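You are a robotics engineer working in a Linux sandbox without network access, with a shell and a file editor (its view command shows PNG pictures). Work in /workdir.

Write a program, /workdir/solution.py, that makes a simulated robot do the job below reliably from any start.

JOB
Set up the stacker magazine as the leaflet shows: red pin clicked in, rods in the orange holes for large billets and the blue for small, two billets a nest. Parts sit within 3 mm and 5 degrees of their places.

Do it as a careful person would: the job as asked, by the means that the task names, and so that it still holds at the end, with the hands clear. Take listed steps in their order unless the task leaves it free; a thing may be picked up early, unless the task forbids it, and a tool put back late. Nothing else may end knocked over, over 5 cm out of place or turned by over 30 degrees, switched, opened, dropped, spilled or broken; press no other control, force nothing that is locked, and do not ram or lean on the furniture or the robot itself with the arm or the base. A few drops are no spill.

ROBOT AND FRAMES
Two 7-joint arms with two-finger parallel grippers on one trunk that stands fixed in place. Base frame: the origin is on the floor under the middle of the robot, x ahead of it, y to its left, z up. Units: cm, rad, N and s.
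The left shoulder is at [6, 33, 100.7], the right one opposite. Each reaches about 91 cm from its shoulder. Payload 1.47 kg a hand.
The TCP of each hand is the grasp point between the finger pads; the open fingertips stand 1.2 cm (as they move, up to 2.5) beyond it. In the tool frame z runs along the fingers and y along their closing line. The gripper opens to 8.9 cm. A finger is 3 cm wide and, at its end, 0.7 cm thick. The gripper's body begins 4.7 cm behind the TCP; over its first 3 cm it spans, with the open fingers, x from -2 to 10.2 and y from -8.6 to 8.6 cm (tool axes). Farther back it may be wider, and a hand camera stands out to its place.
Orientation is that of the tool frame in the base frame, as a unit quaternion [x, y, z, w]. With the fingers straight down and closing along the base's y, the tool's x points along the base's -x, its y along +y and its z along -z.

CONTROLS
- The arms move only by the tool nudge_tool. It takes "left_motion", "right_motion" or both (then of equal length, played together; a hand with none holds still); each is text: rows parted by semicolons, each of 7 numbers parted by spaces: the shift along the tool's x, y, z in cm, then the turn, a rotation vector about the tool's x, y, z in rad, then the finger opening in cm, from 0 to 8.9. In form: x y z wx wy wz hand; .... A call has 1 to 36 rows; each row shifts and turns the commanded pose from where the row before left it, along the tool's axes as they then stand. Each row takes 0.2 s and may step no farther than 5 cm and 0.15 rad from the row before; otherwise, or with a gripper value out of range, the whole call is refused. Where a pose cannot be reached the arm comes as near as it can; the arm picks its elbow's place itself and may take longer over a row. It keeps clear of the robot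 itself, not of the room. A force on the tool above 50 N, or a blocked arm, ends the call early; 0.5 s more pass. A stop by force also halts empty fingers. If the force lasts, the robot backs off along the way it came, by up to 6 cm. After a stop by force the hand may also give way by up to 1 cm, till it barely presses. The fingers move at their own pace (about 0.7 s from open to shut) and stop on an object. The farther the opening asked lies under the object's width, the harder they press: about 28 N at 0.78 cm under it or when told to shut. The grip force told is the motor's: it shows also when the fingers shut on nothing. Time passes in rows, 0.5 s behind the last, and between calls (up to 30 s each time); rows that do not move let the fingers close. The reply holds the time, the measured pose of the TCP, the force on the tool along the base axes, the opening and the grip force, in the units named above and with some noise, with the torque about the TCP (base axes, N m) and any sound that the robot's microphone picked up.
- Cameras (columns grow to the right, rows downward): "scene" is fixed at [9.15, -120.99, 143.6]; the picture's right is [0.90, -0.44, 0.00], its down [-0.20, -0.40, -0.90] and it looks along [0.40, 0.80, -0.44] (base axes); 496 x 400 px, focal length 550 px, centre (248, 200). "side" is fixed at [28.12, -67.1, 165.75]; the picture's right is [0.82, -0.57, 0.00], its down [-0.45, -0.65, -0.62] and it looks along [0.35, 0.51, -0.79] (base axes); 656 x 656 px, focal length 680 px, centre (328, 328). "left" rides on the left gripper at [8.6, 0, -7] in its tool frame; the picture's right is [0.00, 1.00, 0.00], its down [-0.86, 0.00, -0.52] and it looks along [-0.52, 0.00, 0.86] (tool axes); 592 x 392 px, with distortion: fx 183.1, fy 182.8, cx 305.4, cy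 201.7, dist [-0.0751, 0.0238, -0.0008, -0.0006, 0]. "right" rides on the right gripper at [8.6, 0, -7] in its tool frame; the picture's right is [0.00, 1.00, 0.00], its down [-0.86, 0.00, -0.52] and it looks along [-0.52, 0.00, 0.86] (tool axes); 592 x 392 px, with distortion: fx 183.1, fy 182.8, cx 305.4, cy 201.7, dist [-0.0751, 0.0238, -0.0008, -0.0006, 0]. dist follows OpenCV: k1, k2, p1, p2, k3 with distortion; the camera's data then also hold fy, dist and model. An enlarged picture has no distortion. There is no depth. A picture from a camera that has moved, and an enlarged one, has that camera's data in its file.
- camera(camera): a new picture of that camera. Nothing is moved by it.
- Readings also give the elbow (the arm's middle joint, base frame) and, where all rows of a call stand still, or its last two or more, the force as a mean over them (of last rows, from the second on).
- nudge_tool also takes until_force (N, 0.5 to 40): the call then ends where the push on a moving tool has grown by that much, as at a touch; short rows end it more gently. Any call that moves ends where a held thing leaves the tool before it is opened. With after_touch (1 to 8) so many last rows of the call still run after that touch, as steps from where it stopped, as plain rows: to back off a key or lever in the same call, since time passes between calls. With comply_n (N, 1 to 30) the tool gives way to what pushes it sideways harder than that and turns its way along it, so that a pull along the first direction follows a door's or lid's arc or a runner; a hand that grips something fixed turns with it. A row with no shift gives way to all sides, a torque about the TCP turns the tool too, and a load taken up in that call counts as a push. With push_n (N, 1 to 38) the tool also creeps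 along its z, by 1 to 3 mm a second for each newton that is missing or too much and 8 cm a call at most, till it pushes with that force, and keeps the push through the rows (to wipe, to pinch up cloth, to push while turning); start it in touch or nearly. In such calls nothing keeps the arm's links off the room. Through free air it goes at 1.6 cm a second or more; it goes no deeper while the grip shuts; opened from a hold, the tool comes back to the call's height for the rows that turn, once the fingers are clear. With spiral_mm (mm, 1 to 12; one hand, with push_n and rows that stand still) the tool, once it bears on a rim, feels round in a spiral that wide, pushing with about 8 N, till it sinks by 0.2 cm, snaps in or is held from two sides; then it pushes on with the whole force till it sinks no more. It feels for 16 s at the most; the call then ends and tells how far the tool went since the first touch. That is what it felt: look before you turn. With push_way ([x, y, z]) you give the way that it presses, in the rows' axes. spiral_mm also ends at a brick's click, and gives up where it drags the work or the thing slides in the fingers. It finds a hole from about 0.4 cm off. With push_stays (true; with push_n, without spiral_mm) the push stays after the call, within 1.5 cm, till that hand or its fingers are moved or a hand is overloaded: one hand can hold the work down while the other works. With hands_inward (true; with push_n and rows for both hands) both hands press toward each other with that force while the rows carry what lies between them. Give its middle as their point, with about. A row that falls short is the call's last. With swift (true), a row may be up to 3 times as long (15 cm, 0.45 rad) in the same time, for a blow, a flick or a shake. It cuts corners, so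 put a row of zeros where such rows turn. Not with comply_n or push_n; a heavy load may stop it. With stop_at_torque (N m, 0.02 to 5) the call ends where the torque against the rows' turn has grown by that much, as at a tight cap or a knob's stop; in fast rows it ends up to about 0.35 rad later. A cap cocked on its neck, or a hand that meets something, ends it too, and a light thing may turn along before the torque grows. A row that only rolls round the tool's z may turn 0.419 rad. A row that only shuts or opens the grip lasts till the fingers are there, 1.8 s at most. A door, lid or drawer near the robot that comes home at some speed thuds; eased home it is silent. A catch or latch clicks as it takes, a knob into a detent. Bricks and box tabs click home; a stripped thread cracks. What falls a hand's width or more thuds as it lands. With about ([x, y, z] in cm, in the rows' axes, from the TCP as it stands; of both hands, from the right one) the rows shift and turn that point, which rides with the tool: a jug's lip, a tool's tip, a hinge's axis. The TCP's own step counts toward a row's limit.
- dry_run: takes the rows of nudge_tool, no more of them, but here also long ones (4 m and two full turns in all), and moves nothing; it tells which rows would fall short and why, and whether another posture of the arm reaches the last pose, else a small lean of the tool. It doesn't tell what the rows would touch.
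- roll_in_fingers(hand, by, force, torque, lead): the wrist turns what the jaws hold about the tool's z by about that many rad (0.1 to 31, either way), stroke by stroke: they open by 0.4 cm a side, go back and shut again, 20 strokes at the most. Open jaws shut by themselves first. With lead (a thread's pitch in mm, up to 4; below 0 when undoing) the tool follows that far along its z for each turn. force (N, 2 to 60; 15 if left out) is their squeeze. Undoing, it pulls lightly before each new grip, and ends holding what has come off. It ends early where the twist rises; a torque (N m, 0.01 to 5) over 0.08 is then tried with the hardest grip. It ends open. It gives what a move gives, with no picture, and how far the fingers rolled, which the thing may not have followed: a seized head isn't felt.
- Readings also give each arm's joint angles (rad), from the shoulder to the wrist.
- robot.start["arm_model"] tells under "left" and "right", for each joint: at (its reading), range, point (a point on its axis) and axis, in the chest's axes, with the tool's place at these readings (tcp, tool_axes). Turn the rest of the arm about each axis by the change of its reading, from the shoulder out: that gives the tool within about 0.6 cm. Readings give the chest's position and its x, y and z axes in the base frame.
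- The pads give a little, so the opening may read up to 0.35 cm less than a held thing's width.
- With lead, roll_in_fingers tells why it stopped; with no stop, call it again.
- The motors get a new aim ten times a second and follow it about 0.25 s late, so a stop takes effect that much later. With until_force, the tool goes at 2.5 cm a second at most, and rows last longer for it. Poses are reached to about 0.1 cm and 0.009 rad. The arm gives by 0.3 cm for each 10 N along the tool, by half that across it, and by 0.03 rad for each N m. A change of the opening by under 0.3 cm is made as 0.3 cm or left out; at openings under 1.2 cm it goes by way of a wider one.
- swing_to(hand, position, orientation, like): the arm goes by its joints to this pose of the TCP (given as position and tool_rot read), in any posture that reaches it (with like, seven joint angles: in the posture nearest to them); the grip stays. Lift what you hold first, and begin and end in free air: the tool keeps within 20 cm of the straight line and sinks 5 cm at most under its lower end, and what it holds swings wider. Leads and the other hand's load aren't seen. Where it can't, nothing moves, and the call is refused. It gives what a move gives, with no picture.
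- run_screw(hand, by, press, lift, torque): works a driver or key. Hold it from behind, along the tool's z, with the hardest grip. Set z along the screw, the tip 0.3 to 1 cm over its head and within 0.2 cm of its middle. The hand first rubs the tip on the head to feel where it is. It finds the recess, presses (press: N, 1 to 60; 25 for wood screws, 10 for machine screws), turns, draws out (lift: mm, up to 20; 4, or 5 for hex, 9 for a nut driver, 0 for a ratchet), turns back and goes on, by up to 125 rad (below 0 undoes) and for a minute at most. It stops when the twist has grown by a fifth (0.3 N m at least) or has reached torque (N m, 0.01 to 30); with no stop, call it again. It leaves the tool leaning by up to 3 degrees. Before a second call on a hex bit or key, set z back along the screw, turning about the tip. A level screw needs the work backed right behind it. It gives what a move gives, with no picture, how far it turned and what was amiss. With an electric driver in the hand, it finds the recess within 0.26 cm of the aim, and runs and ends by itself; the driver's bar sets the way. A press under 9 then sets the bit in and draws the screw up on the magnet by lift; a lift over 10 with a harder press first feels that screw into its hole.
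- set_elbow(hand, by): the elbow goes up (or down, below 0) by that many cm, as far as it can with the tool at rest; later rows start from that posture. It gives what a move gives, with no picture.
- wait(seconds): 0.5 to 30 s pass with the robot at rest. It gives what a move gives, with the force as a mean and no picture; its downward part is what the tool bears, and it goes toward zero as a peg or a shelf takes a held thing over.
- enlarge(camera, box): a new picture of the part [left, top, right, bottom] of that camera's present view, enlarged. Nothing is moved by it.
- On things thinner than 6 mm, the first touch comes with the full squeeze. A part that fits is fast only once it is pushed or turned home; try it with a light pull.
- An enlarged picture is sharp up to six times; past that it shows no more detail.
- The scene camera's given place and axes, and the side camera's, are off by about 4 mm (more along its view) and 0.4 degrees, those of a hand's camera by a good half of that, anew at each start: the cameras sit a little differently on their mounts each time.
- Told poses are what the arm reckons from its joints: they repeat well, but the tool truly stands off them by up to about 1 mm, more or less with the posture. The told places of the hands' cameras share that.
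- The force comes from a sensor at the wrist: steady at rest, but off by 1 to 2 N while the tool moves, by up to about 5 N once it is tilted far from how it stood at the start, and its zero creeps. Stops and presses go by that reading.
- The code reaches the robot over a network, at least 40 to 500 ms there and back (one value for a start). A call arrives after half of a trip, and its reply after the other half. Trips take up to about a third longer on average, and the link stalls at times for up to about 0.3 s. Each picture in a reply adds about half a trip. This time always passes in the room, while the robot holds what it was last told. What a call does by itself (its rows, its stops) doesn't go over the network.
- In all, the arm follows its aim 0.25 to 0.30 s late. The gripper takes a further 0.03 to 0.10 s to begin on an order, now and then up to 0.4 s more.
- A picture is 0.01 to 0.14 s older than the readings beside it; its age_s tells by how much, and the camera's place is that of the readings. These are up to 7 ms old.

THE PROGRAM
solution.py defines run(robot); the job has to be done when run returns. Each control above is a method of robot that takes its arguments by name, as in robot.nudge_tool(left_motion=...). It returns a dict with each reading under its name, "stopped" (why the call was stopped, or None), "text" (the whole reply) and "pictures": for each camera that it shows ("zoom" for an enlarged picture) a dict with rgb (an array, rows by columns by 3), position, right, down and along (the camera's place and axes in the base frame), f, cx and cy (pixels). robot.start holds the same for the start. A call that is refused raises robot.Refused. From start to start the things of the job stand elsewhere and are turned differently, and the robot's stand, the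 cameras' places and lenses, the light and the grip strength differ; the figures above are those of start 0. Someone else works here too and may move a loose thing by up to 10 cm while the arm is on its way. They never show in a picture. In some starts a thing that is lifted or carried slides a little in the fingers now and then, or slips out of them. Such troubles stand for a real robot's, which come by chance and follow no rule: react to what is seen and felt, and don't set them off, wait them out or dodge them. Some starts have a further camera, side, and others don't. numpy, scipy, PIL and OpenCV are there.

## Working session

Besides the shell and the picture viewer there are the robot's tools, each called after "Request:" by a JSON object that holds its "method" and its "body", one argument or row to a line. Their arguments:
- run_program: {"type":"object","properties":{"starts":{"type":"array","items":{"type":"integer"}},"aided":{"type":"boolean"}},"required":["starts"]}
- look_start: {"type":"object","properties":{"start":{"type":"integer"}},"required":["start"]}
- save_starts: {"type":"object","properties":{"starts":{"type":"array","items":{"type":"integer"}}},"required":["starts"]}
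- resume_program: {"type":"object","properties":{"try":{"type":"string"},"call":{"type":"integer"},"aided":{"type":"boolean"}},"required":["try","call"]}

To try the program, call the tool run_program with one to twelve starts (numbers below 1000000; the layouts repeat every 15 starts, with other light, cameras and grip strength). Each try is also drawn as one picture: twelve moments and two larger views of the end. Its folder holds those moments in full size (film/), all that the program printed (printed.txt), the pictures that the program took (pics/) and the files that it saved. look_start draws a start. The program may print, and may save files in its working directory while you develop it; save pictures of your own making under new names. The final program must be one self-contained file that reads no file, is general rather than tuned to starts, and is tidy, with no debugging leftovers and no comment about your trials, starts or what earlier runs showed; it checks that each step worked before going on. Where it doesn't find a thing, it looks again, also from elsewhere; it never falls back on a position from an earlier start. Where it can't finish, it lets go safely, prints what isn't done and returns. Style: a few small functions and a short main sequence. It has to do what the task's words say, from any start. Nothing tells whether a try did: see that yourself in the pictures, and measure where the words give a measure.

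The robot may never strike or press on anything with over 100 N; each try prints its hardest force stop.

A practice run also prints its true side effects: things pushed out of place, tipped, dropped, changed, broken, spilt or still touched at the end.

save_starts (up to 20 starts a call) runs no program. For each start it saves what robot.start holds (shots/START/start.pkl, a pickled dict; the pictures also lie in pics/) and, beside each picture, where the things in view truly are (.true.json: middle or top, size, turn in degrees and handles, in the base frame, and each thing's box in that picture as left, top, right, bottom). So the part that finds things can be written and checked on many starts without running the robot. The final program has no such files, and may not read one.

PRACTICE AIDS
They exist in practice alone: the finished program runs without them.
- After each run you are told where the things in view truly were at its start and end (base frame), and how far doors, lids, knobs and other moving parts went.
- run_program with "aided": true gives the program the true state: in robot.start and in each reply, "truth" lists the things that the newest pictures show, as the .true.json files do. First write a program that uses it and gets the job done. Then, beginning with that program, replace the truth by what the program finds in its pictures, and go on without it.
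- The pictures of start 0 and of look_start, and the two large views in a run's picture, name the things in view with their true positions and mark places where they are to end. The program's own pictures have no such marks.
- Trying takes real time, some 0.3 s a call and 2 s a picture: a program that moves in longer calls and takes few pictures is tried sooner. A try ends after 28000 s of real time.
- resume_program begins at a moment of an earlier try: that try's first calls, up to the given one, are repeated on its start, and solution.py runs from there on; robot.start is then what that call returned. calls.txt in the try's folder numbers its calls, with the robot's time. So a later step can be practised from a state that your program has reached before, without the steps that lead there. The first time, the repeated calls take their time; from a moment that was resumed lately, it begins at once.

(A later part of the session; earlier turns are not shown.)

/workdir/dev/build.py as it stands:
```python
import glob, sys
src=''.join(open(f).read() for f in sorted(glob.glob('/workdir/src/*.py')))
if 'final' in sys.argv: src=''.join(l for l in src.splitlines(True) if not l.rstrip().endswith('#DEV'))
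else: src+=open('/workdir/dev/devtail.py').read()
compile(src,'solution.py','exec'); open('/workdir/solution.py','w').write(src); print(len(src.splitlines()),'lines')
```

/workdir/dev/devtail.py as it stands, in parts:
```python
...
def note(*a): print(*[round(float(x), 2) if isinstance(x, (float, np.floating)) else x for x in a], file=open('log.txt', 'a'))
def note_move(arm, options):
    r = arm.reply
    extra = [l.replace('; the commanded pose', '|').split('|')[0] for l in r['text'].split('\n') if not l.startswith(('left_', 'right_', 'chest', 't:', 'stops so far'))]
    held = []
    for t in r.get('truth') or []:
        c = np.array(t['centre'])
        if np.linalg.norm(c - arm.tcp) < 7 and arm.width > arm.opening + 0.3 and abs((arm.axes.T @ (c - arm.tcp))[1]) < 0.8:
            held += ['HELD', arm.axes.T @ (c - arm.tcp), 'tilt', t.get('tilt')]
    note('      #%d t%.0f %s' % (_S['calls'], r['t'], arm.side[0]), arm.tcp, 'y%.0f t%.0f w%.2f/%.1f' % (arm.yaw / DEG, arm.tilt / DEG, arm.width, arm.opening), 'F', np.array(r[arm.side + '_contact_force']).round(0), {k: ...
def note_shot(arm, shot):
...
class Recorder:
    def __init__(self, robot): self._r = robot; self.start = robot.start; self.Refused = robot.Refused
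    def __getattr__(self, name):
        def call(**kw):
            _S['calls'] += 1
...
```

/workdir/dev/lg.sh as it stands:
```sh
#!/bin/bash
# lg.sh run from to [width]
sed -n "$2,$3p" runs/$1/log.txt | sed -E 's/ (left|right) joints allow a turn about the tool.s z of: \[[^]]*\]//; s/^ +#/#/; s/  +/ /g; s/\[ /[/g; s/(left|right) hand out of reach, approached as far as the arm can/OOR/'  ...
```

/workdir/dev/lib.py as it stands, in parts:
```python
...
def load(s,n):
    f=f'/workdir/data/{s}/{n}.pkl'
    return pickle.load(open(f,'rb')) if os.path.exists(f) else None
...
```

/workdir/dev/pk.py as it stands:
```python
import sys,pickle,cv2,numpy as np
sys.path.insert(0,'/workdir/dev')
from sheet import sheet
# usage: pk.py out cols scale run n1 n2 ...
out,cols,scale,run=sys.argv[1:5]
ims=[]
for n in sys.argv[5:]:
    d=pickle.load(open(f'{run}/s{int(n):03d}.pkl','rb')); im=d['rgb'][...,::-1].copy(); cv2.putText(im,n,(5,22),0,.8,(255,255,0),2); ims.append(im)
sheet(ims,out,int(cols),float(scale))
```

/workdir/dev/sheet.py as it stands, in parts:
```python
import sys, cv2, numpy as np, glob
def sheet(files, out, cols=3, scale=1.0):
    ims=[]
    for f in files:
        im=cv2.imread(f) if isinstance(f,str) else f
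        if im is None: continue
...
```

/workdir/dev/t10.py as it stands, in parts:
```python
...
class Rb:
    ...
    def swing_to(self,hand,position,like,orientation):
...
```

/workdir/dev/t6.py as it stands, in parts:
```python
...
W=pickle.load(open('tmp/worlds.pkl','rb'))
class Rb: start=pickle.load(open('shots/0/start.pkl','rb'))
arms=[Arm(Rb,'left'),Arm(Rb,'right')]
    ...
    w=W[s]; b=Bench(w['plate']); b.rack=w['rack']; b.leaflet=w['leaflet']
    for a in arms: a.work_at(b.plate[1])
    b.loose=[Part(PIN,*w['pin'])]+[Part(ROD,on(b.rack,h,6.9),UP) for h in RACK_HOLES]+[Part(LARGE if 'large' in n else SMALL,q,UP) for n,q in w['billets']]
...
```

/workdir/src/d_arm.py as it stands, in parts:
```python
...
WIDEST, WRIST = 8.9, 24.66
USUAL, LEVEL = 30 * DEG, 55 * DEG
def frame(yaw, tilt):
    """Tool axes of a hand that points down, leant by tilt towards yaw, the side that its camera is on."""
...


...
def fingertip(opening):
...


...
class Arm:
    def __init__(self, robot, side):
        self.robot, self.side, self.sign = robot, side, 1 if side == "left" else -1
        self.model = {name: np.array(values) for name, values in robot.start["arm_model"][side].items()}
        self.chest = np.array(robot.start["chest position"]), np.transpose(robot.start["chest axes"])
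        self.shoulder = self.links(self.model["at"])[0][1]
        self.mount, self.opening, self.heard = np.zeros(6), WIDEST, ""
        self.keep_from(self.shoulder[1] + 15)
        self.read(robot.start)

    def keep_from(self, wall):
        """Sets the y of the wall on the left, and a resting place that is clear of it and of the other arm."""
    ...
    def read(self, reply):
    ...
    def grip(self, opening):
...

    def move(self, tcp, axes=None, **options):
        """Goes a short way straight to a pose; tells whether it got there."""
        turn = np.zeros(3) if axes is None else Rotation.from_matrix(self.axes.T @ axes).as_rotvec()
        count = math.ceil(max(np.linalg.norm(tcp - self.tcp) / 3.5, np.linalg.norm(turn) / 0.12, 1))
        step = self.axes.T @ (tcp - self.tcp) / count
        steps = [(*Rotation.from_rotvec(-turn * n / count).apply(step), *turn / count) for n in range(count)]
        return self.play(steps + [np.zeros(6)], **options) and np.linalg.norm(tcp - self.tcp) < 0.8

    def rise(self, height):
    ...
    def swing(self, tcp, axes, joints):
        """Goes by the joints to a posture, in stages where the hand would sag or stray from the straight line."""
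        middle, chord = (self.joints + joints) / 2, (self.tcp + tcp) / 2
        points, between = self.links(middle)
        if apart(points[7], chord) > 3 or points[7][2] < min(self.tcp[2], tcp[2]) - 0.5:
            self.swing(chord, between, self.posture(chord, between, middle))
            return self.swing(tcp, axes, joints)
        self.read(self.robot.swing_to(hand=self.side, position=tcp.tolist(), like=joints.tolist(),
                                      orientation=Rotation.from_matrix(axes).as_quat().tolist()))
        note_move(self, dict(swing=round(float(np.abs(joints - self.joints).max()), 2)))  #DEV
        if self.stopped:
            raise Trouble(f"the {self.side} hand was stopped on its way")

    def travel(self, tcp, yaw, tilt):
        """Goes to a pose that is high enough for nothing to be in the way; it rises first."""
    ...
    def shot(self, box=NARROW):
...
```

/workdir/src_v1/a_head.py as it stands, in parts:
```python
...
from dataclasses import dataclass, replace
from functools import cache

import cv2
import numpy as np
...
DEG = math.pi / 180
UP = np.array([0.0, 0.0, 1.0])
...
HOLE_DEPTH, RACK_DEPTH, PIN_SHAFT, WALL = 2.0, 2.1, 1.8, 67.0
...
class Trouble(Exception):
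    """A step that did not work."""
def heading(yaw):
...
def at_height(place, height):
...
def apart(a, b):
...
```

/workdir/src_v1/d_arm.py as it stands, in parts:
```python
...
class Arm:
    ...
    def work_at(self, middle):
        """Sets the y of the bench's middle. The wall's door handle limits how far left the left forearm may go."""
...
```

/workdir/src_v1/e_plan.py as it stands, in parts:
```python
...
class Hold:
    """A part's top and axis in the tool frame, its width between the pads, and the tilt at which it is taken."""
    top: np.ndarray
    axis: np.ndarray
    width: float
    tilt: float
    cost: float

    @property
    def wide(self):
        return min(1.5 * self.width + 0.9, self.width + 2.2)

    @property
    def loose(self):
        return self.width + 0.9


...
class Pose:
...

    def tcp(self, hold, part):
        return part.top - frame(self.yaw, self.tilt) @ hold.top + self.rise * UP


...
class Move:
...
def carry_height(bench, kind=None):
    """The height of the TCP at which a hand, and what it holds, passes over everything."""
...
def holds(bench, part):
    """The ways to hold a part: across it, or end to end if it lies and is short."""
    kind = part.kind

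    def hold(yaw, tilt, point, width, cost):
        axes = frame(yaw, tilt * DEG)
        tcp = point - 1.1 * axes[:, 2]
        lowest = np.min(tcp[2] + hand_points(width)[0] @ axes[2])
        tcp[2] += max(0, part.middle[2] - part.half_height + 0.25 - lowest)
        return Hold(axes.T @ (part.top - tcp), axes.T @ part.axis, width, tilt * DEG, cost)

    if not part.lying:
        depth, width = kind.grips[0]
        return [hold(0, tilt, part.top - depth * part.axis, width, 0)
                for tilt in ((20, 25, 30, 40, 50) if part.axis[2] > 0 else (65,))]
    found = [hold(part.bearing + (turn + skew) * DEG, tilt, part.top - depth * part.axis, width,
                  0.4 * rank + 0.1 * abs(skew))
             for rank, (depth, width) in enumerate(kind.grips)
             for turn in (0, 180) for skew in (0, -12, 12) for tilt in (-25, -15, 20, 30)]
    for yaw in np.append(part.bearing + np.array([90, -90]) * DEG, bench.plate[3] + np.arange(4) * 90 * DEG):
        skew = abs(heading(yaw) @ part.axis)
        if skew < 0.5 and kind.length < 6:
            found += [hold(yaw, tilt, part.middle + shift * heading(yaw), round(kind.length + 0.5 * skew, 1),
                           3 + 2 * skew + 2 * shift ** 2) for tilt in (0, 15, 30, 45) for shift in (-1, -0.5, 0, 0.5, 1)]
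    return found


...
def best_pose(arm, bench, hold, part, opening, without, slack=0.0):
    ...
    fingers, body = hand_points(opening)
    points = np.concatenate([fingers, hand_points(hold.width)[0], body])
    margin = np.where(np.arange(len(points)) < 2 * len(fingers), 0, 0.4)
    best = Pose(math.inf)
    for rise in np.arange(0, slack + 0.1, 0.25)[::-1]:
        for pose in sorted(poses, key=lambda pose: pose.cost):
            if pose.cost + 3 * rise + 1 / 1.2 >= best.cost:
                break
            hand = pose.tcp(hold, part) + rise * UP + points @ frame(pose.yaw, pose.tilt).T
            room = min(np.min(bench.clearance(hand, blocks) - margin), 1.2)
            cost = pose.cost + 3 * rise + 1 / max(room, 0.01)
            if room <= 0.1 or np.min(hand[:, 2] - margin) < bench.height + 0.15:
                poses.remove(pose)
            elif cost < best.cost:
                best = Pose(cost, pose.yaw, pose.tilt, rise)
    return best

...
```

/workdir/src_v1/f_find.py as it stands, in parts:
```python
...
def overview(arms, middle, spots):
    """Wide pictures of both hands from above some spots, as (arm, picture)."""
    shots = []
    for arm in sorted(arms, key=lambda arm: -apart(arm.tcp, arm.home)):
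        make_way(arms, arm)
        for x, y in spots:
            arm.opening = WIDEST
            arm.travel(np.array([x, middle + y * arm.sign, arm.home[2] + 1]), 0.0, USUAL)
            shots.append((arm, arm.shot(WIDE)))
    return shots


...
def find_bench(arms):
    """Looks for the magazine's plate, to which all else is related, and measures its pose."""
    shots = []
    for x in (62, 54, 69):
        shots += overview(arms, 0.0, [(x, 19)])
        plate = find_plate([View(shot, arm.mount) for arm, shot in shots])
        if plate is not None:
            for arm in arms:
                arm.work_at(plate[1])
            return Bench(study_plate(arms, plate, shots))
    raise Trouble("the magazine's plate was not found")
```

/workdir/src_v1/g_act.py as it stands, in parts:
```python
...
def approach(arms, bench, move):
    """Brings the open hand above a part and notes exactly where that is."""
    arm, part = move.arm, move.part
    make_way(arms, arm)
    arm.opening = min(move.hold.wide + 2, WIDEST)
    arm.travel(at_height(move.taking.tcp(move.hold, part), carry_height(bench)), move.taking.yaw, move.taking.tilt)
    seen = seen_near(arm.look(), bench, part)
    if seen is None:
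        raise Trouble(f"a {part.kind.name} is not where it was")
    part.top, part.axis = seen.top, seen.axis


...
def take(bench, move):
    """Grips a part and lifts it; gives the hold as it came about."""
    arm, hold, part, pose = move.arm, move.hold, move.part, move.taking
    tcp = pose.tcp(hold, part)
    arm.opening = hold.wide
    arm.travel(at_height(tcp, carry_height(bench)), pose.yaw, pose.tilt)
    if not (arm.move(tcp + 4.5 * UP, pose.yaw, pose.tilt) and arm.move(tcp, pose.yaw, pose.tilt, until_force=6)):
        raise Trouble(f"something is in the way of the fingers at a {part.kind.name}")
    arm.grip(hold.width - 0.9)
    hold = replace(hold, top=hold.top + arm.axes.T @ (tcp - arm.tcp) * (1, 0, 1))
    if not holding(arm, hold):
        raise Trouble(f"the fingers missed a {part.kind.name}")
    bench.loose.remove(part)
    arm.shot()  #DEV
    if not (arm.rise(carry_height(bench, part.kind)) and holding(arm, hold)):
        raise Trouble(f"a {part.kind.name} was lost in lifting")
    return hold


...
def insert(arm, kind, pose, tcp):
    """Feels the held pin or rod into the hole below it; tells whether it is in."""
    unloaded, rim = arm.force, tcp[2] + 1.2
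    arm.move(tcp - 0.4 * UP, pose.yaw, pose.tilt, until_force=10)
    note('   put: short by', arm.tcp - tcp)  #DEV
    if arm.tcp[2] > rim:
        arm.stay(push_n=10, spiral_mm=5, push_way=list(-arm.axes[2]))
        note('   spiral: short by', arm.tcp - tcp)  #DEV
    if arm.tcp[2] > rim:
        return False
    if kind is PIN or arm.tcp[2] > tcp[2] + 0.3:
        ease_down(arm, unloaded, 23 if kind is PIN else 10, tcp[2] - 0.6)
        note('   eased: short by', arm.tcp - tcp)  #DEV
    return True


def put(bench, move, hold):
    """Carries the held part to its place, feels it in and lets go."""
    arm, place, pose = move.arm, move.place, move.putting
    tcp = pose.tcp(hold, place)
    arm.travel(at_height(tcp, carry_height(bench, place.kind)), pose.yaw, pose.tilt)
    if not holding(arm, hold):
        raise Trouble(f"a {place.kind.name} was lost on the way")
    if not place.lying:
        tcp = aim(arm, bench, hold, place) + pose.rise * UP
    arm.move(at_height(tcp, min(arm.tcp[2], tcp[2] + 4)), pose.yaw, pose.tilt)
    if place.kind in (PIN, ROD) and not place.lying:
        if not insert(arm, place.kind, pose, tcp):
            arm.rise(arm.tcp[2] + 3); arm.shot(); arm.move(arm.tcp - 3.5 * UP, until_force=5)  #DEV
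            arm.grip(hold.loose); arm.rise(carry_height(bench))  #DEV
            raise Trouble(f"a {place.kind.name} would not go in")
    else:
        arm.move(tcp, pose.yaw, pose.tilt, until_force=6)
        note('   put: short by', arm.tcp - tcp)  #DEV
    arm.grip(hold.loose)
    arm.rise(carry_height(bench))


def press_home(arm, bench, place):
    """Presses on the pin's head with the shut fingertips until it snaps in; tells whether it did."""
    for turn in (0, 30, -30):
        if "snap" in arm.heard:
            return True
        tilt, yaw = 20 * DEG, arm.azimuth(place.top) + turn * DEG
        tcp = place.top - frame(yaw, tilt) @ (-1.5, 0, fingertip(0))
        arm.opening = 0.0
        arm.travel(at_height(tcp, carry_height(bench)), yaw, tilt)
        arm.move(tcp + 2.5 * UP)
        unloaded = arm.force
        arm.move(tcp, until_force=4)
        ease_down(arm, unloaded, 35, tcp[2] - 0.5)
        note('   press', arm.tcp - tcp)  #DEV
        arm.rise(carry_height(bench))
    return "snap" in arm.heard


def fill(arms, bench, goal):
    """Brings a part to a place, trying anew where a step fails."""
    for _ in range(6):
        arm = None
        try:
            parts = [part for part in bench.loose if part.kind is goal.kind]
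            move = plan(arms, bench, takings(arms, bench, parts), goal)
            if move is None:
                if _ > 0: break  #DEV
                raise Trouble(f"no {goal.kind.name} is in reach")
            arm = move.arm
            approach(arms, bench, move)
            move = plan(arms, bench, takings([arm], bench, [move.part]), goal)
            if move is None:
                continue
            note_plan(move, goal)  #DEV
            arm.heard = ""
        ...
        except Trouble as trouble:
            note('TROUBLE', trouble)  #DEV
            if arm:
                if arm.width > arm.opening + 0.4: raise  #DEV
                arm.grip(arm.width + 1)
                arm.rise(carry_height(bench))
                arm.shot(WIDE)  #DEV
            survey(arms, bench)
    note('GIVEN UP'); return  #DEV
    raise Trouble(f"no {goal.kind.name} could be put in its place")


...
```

```bash
cd /workdir; python - <<'E'
def sub(f, *pairs):
    s=open(f).read()
    for a,b in pairs:
        assert s.count(a)==1,(f,a,s.count(a))
        s=s.replace(a,b)
    open(f,'w').write(s)
sub('src/d_arm.py',
("min(self.tcp[2], tcp[2]) - 0.5:","min(self.tcp[2], tcp[2]) - 0.8:"),
('''        self.read(self.robot.swing_to(hand=self.side, position=tcp.tolist(), like=joints.tolist(),
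                                      orientation=Rotation.from_matrix(axes).as_quat().tolist()))
''','''        try:
            self.read(self.robot.swing_to(hand=self.side, position=tcp.tolist(), like=joints.tolist(),
                                          orientation=Rotation.from_matrix(axes).as_quat().tolist()))
        except self.robot.Refused as refusal:
            raise Trouble(f"the {self.side} arm found no way: {refusal}")
'''),
('''    def move(self, tcp, axes=None''','''    def spread(self, opening=WIDEST):
        if abs(self.opening - opening) > 0.2:
            self.grip(opening)

    def move(self, tcp, axes=None'''),
)
sub('src/e_plan.py',
('''    def tcp(self, hold, part):
        return part.top - frame(self.yaw, self.tilt) @ hold.top''','''    @property
    def axes(self):
        return frame(self.yaw, self.tilt)

    def tcp(self, hold, part):
        return part.top - self.axes @ hold.top'''),
("points @ frame(pose.yaw, pose.tilt).T","points @ pose.axes.T"),
)
sub('src/f_find.py',
('''            arm.opening = WIDEST
            arm.travel(np.array([x, middle + y * arm.sign, arm.home[2] + 1]), 0.0, USUAL)
''','''            arm.travel(np.array([x, middle + y * arm.sign, arm.home[2] - 1]), 0.0, USUAL)
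            arm.spread()
'''),
("arm.work_at(plate[1])","arm.keep_from(plate[1] + WALL)"),
)
sub('src/g_act.py',
('''    arm.opening = min(move.hold.wide + 2, WIDEST)
    arm.travel(at_height(move.taking.tcp(move.hold, part), carry_height(bench)), move.taking.yaw, move.taking.tilt)
''','''    arm.travel(at_height(move.taking.tcp(move.hold, part), carry_height(bench)), move.taking.yaw, move.taking.tilt)
    arm.spread(max(arm.opening, min(move.hold.wide + 2, WIDEST)))
'''),
('''    arm.opening = hold.wide
    arm.travel(at_height(tcp, carry_height(bench)), pose.yaw, pose.tilt)
    if not (arm.move(tcp + 4.5 * UP, pose.yaw, pose.tilt) and arm.move(tcp, pose.yaw, pose.tilt, until_force=6)):''',
'''    arm.travel(at_height(tcp, carry_height(bench)), pose.yaw, pose.tilt)
    arm.opening = hold.wide
    if not (arm.move(tcp + 4.5 * UP, pose.axes) and arm.move(tcp, pose.axes, until_force=6)):'''),
("arm.move(tcp - 0.4 * UP, pose.yaw, pose.tilt, until_force=10)","arm.move(tcp - 0.4 * UP, pose.axes, until_force=10)"),
("tcp[2] + 4)), pose.yaw, pose.tilt)","tcp[2] + 4)), pose.axes)"),
("        arm.move(tcp, pose.yaw, pose.tilt, until_force=6)\n        note","        arm.move(tcp, pose.axes, until_force=6)\n        note"),
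('''    arm.grip(hold.loose)
    arm.rise(carry_height(bench))
''','''    arm.grip(hold.loose)
    arm.rise(carry_height(bench))
'''),
('''        arm.opening = 0.0
        arm.travel(at_height(tcp, carry_height(bench)), yaw, tilt)
        arm.move(tcp + 2.5 * UP)''','''        arm.travel(at_height(tcp, carry_height(bench)), yaw, tilt)
        arm.spread(0.0)
        arm.move(tcp + 2.5 * UP, frame(yaw, tilt))'''),
("    arm.shot()  #DEV\n    if not (arm.rise","    if not (arm.rise"),
("if _ > 0: break  #DEV","if _ > 0: raise SystemExit  #DEV"),
("    note('GIVEN UP'); return  #DEV\n",""),
)
sub('dev/devtail.py',
("'y%.0f t%.0f w%.2f/%.1f' % (arm.yaw / DEG, arm.tilt / DEG,","'y%.0f t%.0f w%.2f/%.1f' % (math.atan2(arm.axes[0, 1], -arm.axes[1, 1]) / DEG, math.atan2(arm.axes[2, 0], -arm.axes[2, 2]) / DEG,"),
("'E%.0f q5 %.1f q6 %.1f q7 %.1f' % (arm.elbow[1], *arm.joints[4:])","'E%.0f' % r[arm.side + '_elbow'][1]"),
("abs((arm.axes.T @ (c - arm.tcp))[1]) < 0.8:","abs((arm.axes.T @ (c - arm.tcp))[1]) < 0.8 and apart(c, arm.tcp) < 2.5 + 3 * (t.get('tilt', 0) > 45):"),
("    held = []\n","    import re\n    extra = [e for e in (re.sub(r'(left|right) joints allow a turn.*?\\]', '', l) for l in extra) if e.strip()]\n    held = []\n"),
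("def __init__(self, robot): self._r = robot; self.start = robot.start; self.Refused = robot.Refused",
 "def __init__(self, robot):\n        self._r = robot; self.start = dict(robot.start); self.Refused = robot.Refused\n        if 'arm_model' not in self.start: self.start['arm_model'] = _MODEL"),
)
import pickle
open('dev/devtail.py','a').write('_MODEL = %r\n'%pickle.load(open('shots/0/start.pkl','rb'))['arm_model'])
E
sed -i 's/a.work_at(b.plate\[1\])/a.keep_from(b.plate[1]+WALL)/' dev/t6.py
python dev/build.py; grep -n "\.yaw\|\.tilt" src/g_act.py src/f_find.py | head -20; python dev/t6.py pin 23 28
```

```text
1048 lines
src/g_act.py:18:    arm.travel(at_height(move.taking.tcp(move.hold, part), carry_height(bench)), move.taking.yaw, move.taking.tilt)
src/g_act.py:34:    arm.travel(at_height(tcp, carry_height(bench)), pose.yaw, pose.tilt)
src/g_act.py:95:    arm.travel(at_height(tcp, carry_height(bench, place.kind)), pose.yaw, pose.tilt)
23 rack 14 2s worst 2 p:r t30 y0 c2.5>t30 y114 c2.3 STAGE w4.8 [ 59. -10.] 0 | p:r t-15 y0 c2.6>t75 y15 c2.5 | rr
28 rack 19 2s worst 2 p:l t20 y-39 c1.8>t20 y0 c1.7 STAGE w2.4 [59.  1.] 0 | p:l t-15 y0 c3.1>t75 y-45 c2.5 | ll
```

Request:
{"method": "run_program", "body": {
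  "starts": [38,43],
  "aided": true
}}

```text
start 38: the program ran to its end; ended at 290 s after 186 calls; force stops 0; side effects: none; picture: runs/016_start38/film.png
truly, at the start (base frame, cm): guide rod middle [63.1, 18.6, 78.9], turned -90.0 degrees; guide rod middle [63.1, 14.0, 78.9], turned -90.0 degrees; guide rod middle [63.1, 9.4, 78.9], turned -90.0 degrees; guide rod middle [67.7, 18.6, 78.9], turned -90.0 degrees; guide rod middle [67.7, 14.0, 78.9], turned -90.0 degrees; guide rod middle [67.7, 9.4, 78.9], turned -90.0 degrees; guide rod middle [72.3, 18.6, 78.9], turned -90.0 degrees; guide rod middle [72.3, 14.0, 78.9], turned -90.0 degrees; guide rod middle [72.3, 9.4, 78.9], turned -90.0 degrees; guide rod middle [76.9, 18.6, 78.9], turned -90.0 degrees; guide rod middle [76.9, 14.0, 78.9], turned -90.0 degrees; guide rod middle [76.9, 9.4, 78.9], turned -90.0 degrees; large billet middle [75.1, -53.4, 76.0], turned 14.0 degrees; small billet middle [65.8, -61.5, 76.0], turned -157.0 degrees; large billet middle [91.2, -44.9, 76.0], turned -176.0 degrees; large billet middle [61.2, -49.5, 76.0], turned 27.0 degrees
truly, at the end (base frame, cm): guide rod middle [63.1, 18.6, 78.9], turned -90.0 degrees; guide rod middle [63.1, 14.0, 78.9], turned -90.0 degrees; guide rod middle [63.1, 9.4, 78.9], turned -90.0 degrees; guide rod middle [67.7, 18.6, 78.9], turned -90.0 degrees; guide rod middle [67.7, 14.0, 78.9], turned -90.0 degrees; guide rod middle [67.7, 9.4, 78.9], turned -90.0 degrees; guide rod middle [72.3, 18.6, 78.9], turned -90.0 degrees; guide rod middle [72.3, 14.0, 78.9], turned -90.0 degrees; guide rod middle [72.3, 9.4, 78.9], turned -90.0 degrees; guide rod middle [76.9, 18.6, 78.9], turned -90.0 degrees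; guide rod middle [76.9, 14.0, 78.9], turned -90.0 degrees; guide rod middle [76.9, 9.4, 78.9], turned -90.0 degrees; large billet middle [75.1, -53.4, 76.0], turned 14.0 degrees; small billet middle [65.8, -61.5, 76.0], turned -157.0 degrees; large billet middle [91.2, -44.9, 76.0], turned -176.0 degrees; large billet middle [61.2, -49.5, 76.0], turned 27.0 degrees
Not done: no pin could be put in its place

start 43: the program ran to its end; ended at 666 s after 377 calls; force stops 0; side effects: none; picture: runs/016_start43/film.png
truly, at the start (base frame, cm): guide rod middle [63.1, 23.6, 78.9], turned -90.0 degrees; guide rod middle [63.1, 19.0, 78.9], turned -90.0 degrees; guide rod middle [63.1, 14.4, 78.9], turned -90.0 degrees; guide rod middle [67.7, 23.6, 78.9], turned -90.0 degrees; guide rod middle [67.7, 19.0, 78.9], turned -90.0 degrees; guide rod middle [67.7, 14.4, 78.9], turned -90.0 degrees; guide rod middle [72.3, 23.6, 78.9], turned -90.0 degrees; guide rod middle [72.3, 19.0, 78.9], turned -90.0 degrees; guide rod middle [72.3, 14.4, 78.9], turned -90.0 degrees; guide rod middle [76.9, 23.6, 78.9], turned -90.0 degrees; guide rod middle [76.9, 19.0, 78.9], turned -90.0 degrees; guide rod middle [76.9, 14.4, 78.9], turned -90.0 degrees; large billet middle [84.3, -42.8, 76.0], turned -78.0 degrees; small billet middle [56.2, -21.8, 76.0], turned 51.0 degrees; large billet middle [56.2, -40.1, 76.0], turned 173.0 degrees; large billet middle [71.7, -42.8, 76.0], turned 121.0 degrees
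truly, at the end (base frame, cm): guide rod middle [73.8, -15.3, 79.7], turned -90.0 degrees; guide rod middle [70.2, -15.3, 79.7], turned -75.0 degrees; guide rod middle [72.0, -28.4, 79.7], turned -120.0 degrees; guide rod middle [70.2, -11.7, 79.7], turned -98.0 degrees; guide rod middle [68.7, -25.0, 79.7], turned -121.0 degrees; guide rod middle [75.3, -25.1, 79.7], turned -98.0 degrees; guide rod middle [72.0, -5.4, 79.7], turned -112.0 degrees; guide rod middle [73.8, -11.8, 79.7], turned -112.0 degrees; guide rod middle [72.0, -21.7, 79.7], turned -122.0 degrees; guide rod middle [75.3, -2.0, 79.7], turned -112.0 degrees; guide rod middle [72.0, 1.3, 79.7], turned -105.0 degrees; guide rod middle [68.6, -2.0, 79.7], turned -112.0 degrees; large billet middle [71.9, -25.0, 83.2], turned -26.0 degrees; small billet middle [71.9, -13.2, 83.2], turned 34.0 degrees; large billet middle [72.0, -2.2, 79.2], turned -135.0 degrees; large billet middle [72.0, -25.0, 79.2], turned 172.0 degrees
```

```bash
cd /workdir; grep -n -v '#' runs/016_start38/log.txt | grep -v "stock [rls]\|label\|calib" | cut -c1-170 | head -40; echo; grep -n "TROUBLE\|NOT SEEN\|leant\|stopped\|snap" runs/016_start43/log.txt | cut -c1-200; grep -o "'swing': [0-9.]*" runs/016_start43/log.txt | sort | uniq -c | tail -8; grep " l \[" runs/016_start43/log.txt | grep -o " E[0-9]*" | sort | uniq -c | tail -4
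```

```text
8:plate 0.67 [ 72.   -18.5   77.86   0.  ]
42:rack 0.81 [69.97 13.77 83.6   0.  ]
43:stock pin 1 0.73 [53.7  9.8] -0.07 [ 66.2 -12.6] 0.78 [53.8  9.9] -0.30 [ 66.3 -12.4] -0.29 [ 66.3 -12.7]
55:   pin [53.85  9.92 75.4 ] 0.87 [53.9  10.07 75.4 ] -114.0
56:MOVE right pin [53.9  10.07 75.4 ] y-0 t30 w 4.8 -> [58.81 -9.46 75.4 ] y114 t30 rise 0.0 cost 13.4 STAGE real 72
60:TROUBLE the fingers missed a pin
78:stock pin 1 -0.29 [ 66.3 -12.7] 0.73 [53.7 10.2] -0.07 [ 66.2 -12.6] 0.80 [53.9 10.4]
87:   pin [53.92 10.43 75.4 ] 0.87 [53.93 10.45 75.4 ] -108.0
88:MOVE right pin [53.93 10.45 75.4 ] y-0 t30 w 4.8 -> [58.81 -9.46 75.4 ] y108 t30 rise 0.0 cost 10.95 STAGE real 112
92:TROUBLE the fingers missed a pin
110:stock pin 1 -0.29 [ 66.3 -12.7] 0.66 [53.5 10.7] -0.06 [ 66.2 -12.6] 0.82 [53.9 10.8]
119:   pin [53.87 10.8  75.4 ] 0.86 [54.06 10.87 75.4 ] -102.0
120:MOVE right pin [54.06 10.87 75.4 ] y-0 t30 w 4.7 -> [58.81 -9.46 75.4 ] y102 t30 rise 0.0 cost 10.16 STAGE real 154
124:TROUBLE the fingers missed a pin
142:stock pin 1 -0.29 [ 66.3 -12.7] 0.65 [53.3 12. ] -0.07 [ 66.2 -12.6] 0.80 [54.1 11.3] -0.30 [ 66.3 -12.4]
151:   pin [54.06 11.34 75.4 ] 0.86 [54.08 11.42 75.4 ] -102.0
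152:MOVE right pin [54.08 11.42 75.4 ] y-0 t30 w 4.7 -> [58.81 -9.46 75.4 ] y102 t30 rise 0.0 cost 10.26 STAGE real 194
156:TROUBLE the fingers missed a pin
174:stock pin 1 -0.29 [ 66.3 -12.7] 0.42 [53.4 12.3] -0.07 [ 66.3 -12.6] 0.77 [54.  11.9]
183:   pin [54.01 11.94 75.4 ] 0.86 [54.2  12.01 75.4 ] -102.0
184:MOVE right pin [54.2  12.01 75.4 ] y-0 t30 w 4.7 -> [58.81 -9.46 75.4 ] y102 t30 rise 0.0 cost 10.91 STAGE real 233
188:TROUBLE the fingers missed a pin
206:stock pin 1 -0.29 [ 66.2 -12.7] 0.26 [53.6 12.1] -0.07 [ 66.2 -12.6] 0.79 [54.1 12.4]
215:   pin [54.12 12.44 75.4 ] 0.86 [54.25 12.51 75.4 ] -99.0
216:MOVE right pin [54.25 12.51 75.4 ] y-0 t30 w 4.7 -> [58.81 -9.46 75.4 ] y99 t30 rise 0.0 cost 10.37 STAGE real 266
220:TROUBLE the fingers missed a pin
238:stock pin 1 -0.28 [ 66.2 -12.7] -0.07 [ 66.3 -12.6] 0.76 [54.3 13. ]

84:      #64 t127 l [64.84 -6.5  82.34] y-45 t75 w2.44/1.5 F [ 0. -0. -1.] {'until_force': 10} E21 stopped in row 2 (left hand): the force on the tool changed by as much as was asked
86:      #65 t131 l [64.82 -6.44 81.11] y-45 t76 w2.44/1.5 F [-1.  0.  0.] {'push_n': 10, 'spiral_mm': 5} E21 the left tool went since the first touch: [-0.04, 0.02, -0.65] stopped in row 1 (left hand
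98:      #76 t148 l [64.7  -6.33 80.57] y-45 t77 w2.44/1.5 F [ 1. -1. 11.]  E20 heard: snap
     12 'swing': 0.03
      3 'swing': 0.04
      4 'swing': 0.05
      1 'swing': 0.06
      1 'swing': 0.07
      1 'swing': 0.08
      1 'swing': 0.17
      1 'swing': 0.19
      5  E33
      7  E34
      1  E35
      1  E36
```

```bash
cd /workdir; dev/lg.sh 016_start38 52 64 200; python dev/pk.py tmp/a.png 3 0.6 runs/016_start38 $(grep -o '#[0-9]* shot' runs/016_start38/log.txt | tr -dc '0-9\n' | sed -n '13,14p;19p'); grep -n "swing': 0.1[79]" runs/016_start43/log.txt | cut -c1-140
```

```text
#39 t62 r [56.46 -5.59 95.09] y-3 t23 w8.88/8.9 F [0. 0. 0.] {'swing': 0.01} E-28
#40 t64 r [53.38 11.84 91.23] y-0 t30 w8.88/8.9 F [0. -0. -0.] {'swing': 0.0} E-19
#41 shot right
 pin [53.85 9.92 75.4 ] 0.87 [53.9 10.07 75.4 ] -114.0
MOVE right pin [53.9 10.07 75.4 ] y-0 t30 w 4.8 -> [58.81 -9.46 75.4 ] y114 t30 rise 0.0 cost 13.4 STAGE real 72
#42 t68 r [53.06 12.44 81.68] y0 t30 w6.99/7.0 F [0. 0. 0.] E-16
#43 t70 r [53.29 12.08 77.2 ] y-0 t30 w6.99/7.0 F [0. 0. 0.] {'until_force': 6} E-14
#44 t72 r [53.29 12.08 77.2 ] y-1 t30 w3.89/3.9 F [0. 0. 0.] E-14
TROUBLE the fingers missed a pin
#45 t73 r [53.29 12.08 77.2 ] y-1 t30 w4.87/4.9 F [0. 0. 0.] E-14
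#46 t74 r [53.28 12.14 91.23] y-1 t30 w4.87/4.9 F [0. 0. 0.] E-19
#47 shot right
#48 t76 r [53.28 12.07 94.73] y-1 t30 w4.87/4.9 F [0. 0. 0.] E-20
2:      #2 t8 r [ 62.02 -19.   106.72] y-0 t30 w8.88/8.9 F [-0. -0. -0.] {'swing': 0.19} E-32
43:      #38 t71 l [ 65.98  26.45 106.68] y-0 t30 w8.88/8.9 F [-0. -0. -0.] {'swing': 0.17} E32
```

View /workdir/tmp/a.png

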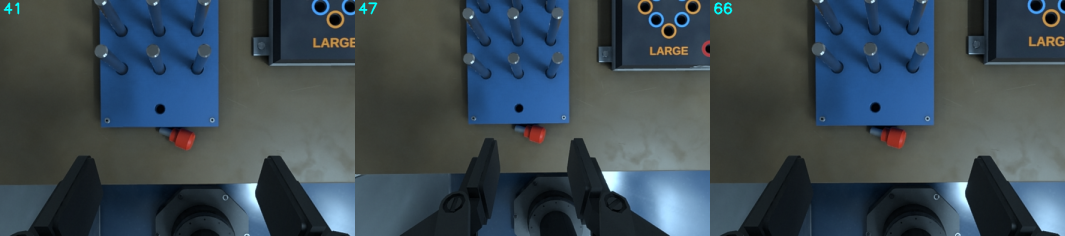

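```bash
cd /workdir; cat > dev/ed.py <<'E'
def sub(f, *pairs):
    f='/workdir/'+f
    s=open(f).read()
    for a,b in pairs:
        assert s.count(a)==1,(f,a,s.count(a))
        s=s.replace(a,b)
    open(f,'w').write(s)
E
cat dev/t9.py; python - <<'E'
import sys; sys.path.insert(0,'dev')
from ed import sub
sub('src/e_plan.py',
('''            found += [hold(yaw, tilt, part.middle + shift * heading(yaw), round(kind.length + 0.5 * skew, 1),
                           3 + 2 * skew + 2 * shift ** 2) for tilt in (0, 15, 30, 45) for shift in (-1, -0.5, 0, 0.5, 1)]
''','''            for tilt, shift in product((0, 15, 30), np.arange(-1, 1.1, 0.25)):
                ends = hold(yaw, tilt, part.middle + shift * heading(yaw), round(kind.length + 0.5 * skew, 1),
                            3 + 2 * skew + shift ** 2)
                foot = ends.top - kind.length * ends.axis
                if abs(foot[0]) < 1.6 and foot[2] < fingertip(ends.width):
                    found.append(ends)
'''))
sub('src/a_head.py',("from functools import cache\n","from functools import cache\nfrom itertools import product\n"))
E
python dev/t6.py pin 15 16 17 18 19 20 21 22 23 24 25 26 27 28 29
```

```text
from lib import *
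def note_move(*a): pass
W=pickle.load(open('tmp/worlds.pkl','rb'))
class Rb: start=pickle.load(open('shots/0/start.pkl','rb'))
arms=[Arm(Rb,'left'),Arm(Rb,'right')]
for s in range(15,30):
    w=W[s]; b=Bench(w['plate']); b.rack=w['rack']; b.leaflet=w['leaflet']
    for a in arms: a.work_at(b.plate[1])
    pin=Part(PIN,*w['pin'])
    b.loose=[pin]+[Part(ROD,on(b.rack,h,6.9),UP) for h in RACK_HOLES]+[Part(LARGE if 'large' in n else SMALL,q,UP) for n,q in w['billets']]
    arms[0].limit+=7
    ms=sorted(takings(arms,b,[pin]),key=lambda m:m.cost)
    print(s,'plate %.1f'%b.plate[1],'mid',pin.middle[:2].round(1),'rel y %.1f'%(pin.middle[1]-b.plate[1]),'bearing %.0f'%(pin.bearing/DEG),len(ms))
    print('    ',' | '.join('%s w%.1f y%.0f t%.0f c%.1f W%.0f'%(m.arm.side[0],m.hold.width,m.taking.yaw/DEG,m.taking.tilt/DEG,m.cost,(m.taking.tcp(m.hold,pin)-WRIST*frame(m.taking.yaw,m.taking.tilt)[:,2])[1]-b.plate[1]) for m in ms[:6]))
15 rack 24 3s worst 2 p:l t30 y51 c1.6>t30 y-12 c1.4 STAGE w2.4 [59. -8.] 0 | p:r t-15 y-0 c2.6>t75 y30 c2.5 | lr
16 rack 24 3s worst 2 p:l t20 y45 c3.5>t20 y-180 c4.4 STAGE w1.0 [59.  4.] 0 | p:l t-15 y-0 c2.8>t75 y-30 c2.5 | ll
17 rack 29 4s worst 3 p:l t30 y0 c2.1>t30 y-108 c2.2 STAGE w4.8 [59.  8.] 0 | p:l t-15 y0 c2.6>t75 y-30 c2.5 | ll
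18 rack 24 1s worst 1 p:l t-15 y-105 c4.0>t75 y-30 c2.5 | l
19 rack 24 1s worst 1 p:r t-25 y183 c5.0>t65 y53 c2.4 | r
20 rack 29 2s worst 2 p:l t30 y-33 c2.1>t30 y-12 c1.4 STAGE w1.0 [59.  6.] 0 | p:l t-15 y0 c2.7>t75 y-30 c2.5 | ll
21 rack 29 0s worst 0 p:l t-15 y147 c4.8>t75 y-30 c3.1 | l
22 rack 44 2s worst 2 p:l t0 y0 c2.8>t0 y96 c3.4 STAGE w4.7 [59. 26.] 0 | p:l t-15 y0 c2.5>t75 y-30 c2.5 | ll
23 rack 14 2s worst 2 p:r t15 y0 c4.8>t15 y114 c2.7 STAGE w4.8 [ 59. -10.] 0 | p:r t-15 y0 c2.6>t75 y15 c2.5 | rr
24 rack 24 2s worst 2 p:l t20 y-66 c3.9>t20 y-12 c1.7 STAGE w2.4 [59. -9.] 0 | p:r t-15 y-0 c2.6>t75 y30 c2.5 | lr
25 rack 24 2s worst 2 p:l t20 y-48 c1.9>t20 y-0 c1.7 STAGE w1.0 [59.  3.] 0 | p:l t-15 y0 c2.8>t75 y-30 c2.5 | ll
26 rack 24 3s worst 2 p:l t-15 y-12 c5.2>t-15 y-180 c5.4 STAGE w2.4 [59.  6.] 0 | p:l t-15 y0 c2.7>t75 y-30 c2.5 | ll
27 rack 34 0s worst 0 p:l t-15 y42 c3.3>t75 y-22 c2.5 | l
28 rack 19 3s worst 2 p:l t20 y-39 c1.8>t20 y0 c1.7 STAGE w2.4 [59.  1.] 0 | p:l t-15 y0 c3.1>t75 y-45 c2.5 | ll
29 rack 29 2s worst 2 p:l t15 y-0 c4.5>t15 y108 c3.8 STAGE w4.8 [59. 12.] 0 | p:l t-15 y0 c2.6>t75 y-23 c2.5 | ll
```

```bash
cd /workdir; python dev/build.py; cat > dev/mode_pin.py <<'E'

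goals = lambda b, k, g=goals: list(g(b, k))[:1]
E
cat dev/mode_pin.py >> solution.py
```

```text
1053 lines
```

Request:
{"method": "run_program", "body": {
  "starts": [38,32,37,44]
}}

```text
start 38: the program ran to its end; ended at 90 s after 61 calls; force stops 0; side effects: none; picture: runs/017_start38/film.png
truly, at the start (base frame, cm): guide rod middle [63.1, 18.6, 78.9], turned -90.0 degrees; guide rod middle [63.1, 14.0, 78.9], turned -90.0 degrees; guide rod middle [63.1, 9.4, 78.9], turned -90.0 degrees; guide rod middle [67.7, 18.6, 78.9], turned -90.0 degrees; guide rod middle [67.7, 14.0, 78.9], turned -90.0 degrees; guide rod middle [67.7, 9.4, 78.9], turned -90.0 degrees; guide rod middle [72.3, 18.6, 78.9], turned -90.0 degrees; guide rod middle [72.3, 14.0, 78.9], turned -90.0 degrees; guide rod middle [72.3, 9.4, 78.9], turned -90.0 degrees; guide rod middle [76.9, 18.6, 78.9], turned -90.0 degrees; guide rod middle [76.9, 14.0, 78.9], turned -90.0 degrees; guide rod middle [76.9, 9.4, 78.9], turned -90.0 degrees; large billet middle [75.1, -53.4, 76.0], turned 14.0 degrees; small billet middle [65.8, -61.5, 76.0], turned -157.0 degrees; large billet middle [91.2, -44.9, 76.0], turned -176.0 degrees; large billet middle [61.2, -49.5, 76.0], turned 27.0 degrees
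truly, at the end (base frame, cm): guide rod middle [63.1, 18.6, 78.9], turned -90.0 degrees; guide rod middle [63.1, 14.0, 78.9], turned -90.0 degrees; guide rod middle [63.1, 9.4, 78.9], turned -90.0 degrees; guide rod middle [67.7, 18.6, 78.9], turned -90.0 degrees; guide rod middle [67.7, 14.0, 78.9], turned -90.0 degrees; guide rod middle [67.7, 9.4, 78.9], turned -90.0 degrees; guide rod middle [72.3, 18.6, 78.9], turned -90.0 degrees; guide rod middle [72.3, 14.0, 78.9], turned -90.0 degrees; guide rod middle [72.3, 9.4, 78.9], turned -90.0 degrees; guide rod middle [76.9, 18.6, 78.9], turned -90.0 degrees; guide rod middle [76.9, 14.0, 78.9], turned -90.0 degrees; guide rod middle [76.9, 9.4, 78.9], turned -90.0 degrees; large billet middle [75.1, -53.4, 76.0], turned 14.0 degrees; small billet middle [65.8, -61.5, 76.0], turned -157.0 degrees; large billet middle [91.2, -44.9, 76.0], turned -176.0 degrees; large billet middle [61.2, -49.5, 76.0], turned 27.0 degrees

start 32: the program ran to its end; ended at 207 s after 120 calls; force stops 0; side effects: none; picture: runs/017_start32/film.png
truly, at the start (base frame, cm): guide rod middle [63.1, 33.6, 78.9], turned -90.0 degrees; guide rod middle [63.1, 29.0, 78.9], turned -90.0 degrees; guide rod middle [63.1, 24.4, 78.9], turned -90.0 degrees; guide rod middle [67.7, 33.6, 78.9], turned -90.0 degrees; guide rod middle [67.7, 29.0, 78.9], turned -90.0 degrees; guide rod middle [67.7, 24.4, 78.9], turned -90.0 degrees; guide rod middle [72.3, 33.6, 78.9], turned -90.0 degrees; guide rod middle [72.3, 29.0, 78.9], turned -90.0 degrees; guide rod middle [72.3, 24.4, 78.9], turned -90.0 degrees; guide rod middle [76.9, 33.6, 78.9], turned -90.0 degrees; guide rod middle [76.9, 29.0, 78.9], turned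 -90.0 degrees; guide rod middle [76.9, 24.4, 78.9], turned -90.0 degrees; large billet middle [55.2, -16.5, 76.0], turned 19.0 degrees; small billet middle [81.3, -24.1, 76.0], turned -168.0 degrees; large billet middle [83.8, -10.9, 76.0], turned 143.0 degrees; large billet middle [69.1, -46.4, 76.0], turned -138.0 degrees
truly, at the end (base frame, cm): guide rod middle [63.1, 33.6, 78.9], turned -90.0 degrees; guide rod middle [63.1, 29.0, 78.9], turned -90.0 degrees; guide rod middle [63.1, 24.4, 78.9], turned -90.0 degrees; guide rod middle [67.7, 33.6, 78.9], turned -90.0 degrees; guide rod middle [67.7, 29.0, 78.9], turned -90.0 degrees; guide rod middle [67.7, 24.4, 78.9], turned -90.0 degrees; guide rod middle [72.3, 33.6, 78.9], turned -90.0 degrees; guide rod middle [72.3, 29.0, 78.9], turned -90.0 degrees; guide rod middle [72.3, 24.4, 78.9], turned -90.0 degrees; guide rod middle [76.9, 33.6, 78.9], turned -90.0 degrees; guide rod middle [76.9, 29.0, 78.9], turned -90.0 degrees; guide rod middle [76.9, 24.4, 78.9], turned -90.0 degrees; large billet middle [55.2, -16.5, 76.0], turned 19.0 degrees; small billet middle [81.3, -24.1, 76.0], turned -168.0 degrees; large billet middle [83.8, -10.9, 76.0], turned 143.0 degrees; large billet middle [69.1, -46.4, 76.0], turned -138.0 degrees

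start 37: the program ran to its end; ended at 151 s after 92 calls; force stops 0; side effects: none; picture: runs/017_start37/film.png
truly, at the start (base frame, cm): guide rod middle [63.1, 48.6, 78.9], turned -90.0 degrees; guide rod middle [63.1, 44.0, 78.9], turned -90.0 degrees; guide rod middle [63.1, 39.4, 78.9], turned -90.0 degrees; guide rod middle [67.7, 48.6, 78.9], turned -90.0 degrees; guide rod middle [67.7, 44.0, 78.9], turned -90.0 degrees; guide rod middle [67.7, 39.4, 78.9], turned -90.0 degrees; guide rod middle [72.3, 48.6, 78.9], turned -90.0 degrees; guide rod middle [72.3, 44.0, 78.9], turned -90.0 degrees; guide rod middle [72.3, 39.4, 78.9], turned -90.0 degrees; guide rod middle [76.9, 48.6, 78.9], turned -90.0 degrees; guide rod middle [76.9, 44.0, 78.9], turned -90.0 degrees; guide rod middle [76.9, 39.4, 78.9], turned -90.0 degrees; large billet middle [79.2, -39.2, 76.0], turned 87.0 degrees; small billet middle [63.2, -22.8, 76.0], turned 29.0 degrees; large billet middle [68.0, -14.0, 76.0], turned -47.0 degrees; large billet middle [54.9, 12.4, 76.0], turned -15.0 degrees
truly, at the end (base frame, cm): guide rod middle [63.1, 48.6, 78.9], turned -90.0 degrees; guide rod middle [63.1, 44.0, 78.9], turned -90.0 degrees; guide rod middle [63.1, 39.4, 78.9], turned -90.0 degrees; guide rod middle [67.7, 48.6, 78.9], turned -90.0 degrees; guide rod middle [67.7, 44.0, 78.9], turned -90.0 degrees; guide rod middle [67.7, 39.4, 78.9], turned -90.0 degrees; guide rod middle [72.3, 48.6, 78.9], turned -90.0 degrees; guide rod middle [72.3, 44.0, 78.9], turned -90.0 degrees; guide rod middle [72.3, 39.4, 78.9], turned -90.0 degrees; guide rod middle [76.9, 48.6, 78.9], turned -90.0 degrees; guide rod middle [76.9, 44.0, 78.9], turned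 -90.0 degrees; guide rod middle [76.9, 39.4, 78.9], turned -90.0 degrees; large billet middle [79.2, -39.2, 76.0], turned 87.0 degrees; small billet middle [63.2, -22.8, 76.0], turned 29.0 degrees; large billet middle [68.0, -14.0, 76.0], turned -47.0 degrees; large billet middle [54.9, 12.4, 76.0], turned -15.0 degrees

start 44: the program ran to its end; ended at 272 s after 164 calls; force stops 0; side effects: none; picture: runs/017_start44/film.png
truly, at the start (base frame, cm): guide rod middle [63.1, 33.6, 78.9], turned -90.0 degrees; guide rod middle [63.1, 29.0, 78.9], turned -90.0 degrees; guide rod middle [63.1, 24.4, 78.9], turned -90.0 degrees; guide rod middle [67.7, 33.6, 78.9], turned -90.0 degrees; guide rod middle [67.7, 29.0, 78.9], turned -90.0 degrees; guide rod middle [67.7, 24.4, 78.9], turned -90.0 degrees; guide rod middle [72.3, 33.6, 78.9], turned -90.0 degrees; guide rod middle [72.3, 29.0, 78.9], turned -90.0 degrees; guide rod middle [72.3, 24.4, 78.9], turned -90.0 degrees; guide rod middle [76.9, 33.6, 78.9], turned -90.0 degrees; guide rod middle [76.9, 29.0, 78.9], turned -90.0 degrees; guide rod middle [76.9, 24.4, 78.9], turned -90.0 degrees; large billet middle [61.4, -28.6, 76.0], turned 88.0 degrees; small billet middle [53.0, -35.5, 76.0], turned 5.0 degrees; large billet middle [67.5, -38.2, 76.0], turned -89.0 degrees; large billet middle [71.3, -47.5, 76.0], turned 111.0 degrees
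truly, at the end (base frame, cm): guide rod middle [63.1, 33.6, 78.9], turned -90.0 degrees; guide rod middle [63.1, 29.0, 78.9], turned -90.0 degrees; guide rod middle [63.1, 24.4, 78.9], turned -90.0 degrees; guide rod middle [67.7, 33.6, 78.9], turned -90.0 degrees; guide rod middle [67.7, 29.0, 78.9], turned -90.0 degrees; guide rod middle [67.7, 24.4, 78.9], turned -90.0 degrees; guide rod middle [72.3, 33.6, 78.9], turned -90.0 degrees; guide rod middle [72.3, 29.0, 78.9], turned -90.0 degrees; guide rod middle [72.3, 24.4, 78.9], turned -90.0 degrees; guide rod middle [76.9, 33.6, 78.9], turned -90.0 degrees; guide rod middle [76.9, 29.0, 78.9], turned -90.0 degrees; guide rod middle [76.9, 24.4, 78.9], turned -90.0 degrees; large billet middle [61.4, -28.6, 76.0], turned 88.0 degrees; small billet middle [53.0, -35.5, 76.0], turned 5.0 degrees; large billet middle [67.5, -38.2, 76.0], turned -89.0 degrees; large billet middle [71.3, -47.5, 76.0], turned 111.0 degrees
Not done: no pin could be put in its place
```

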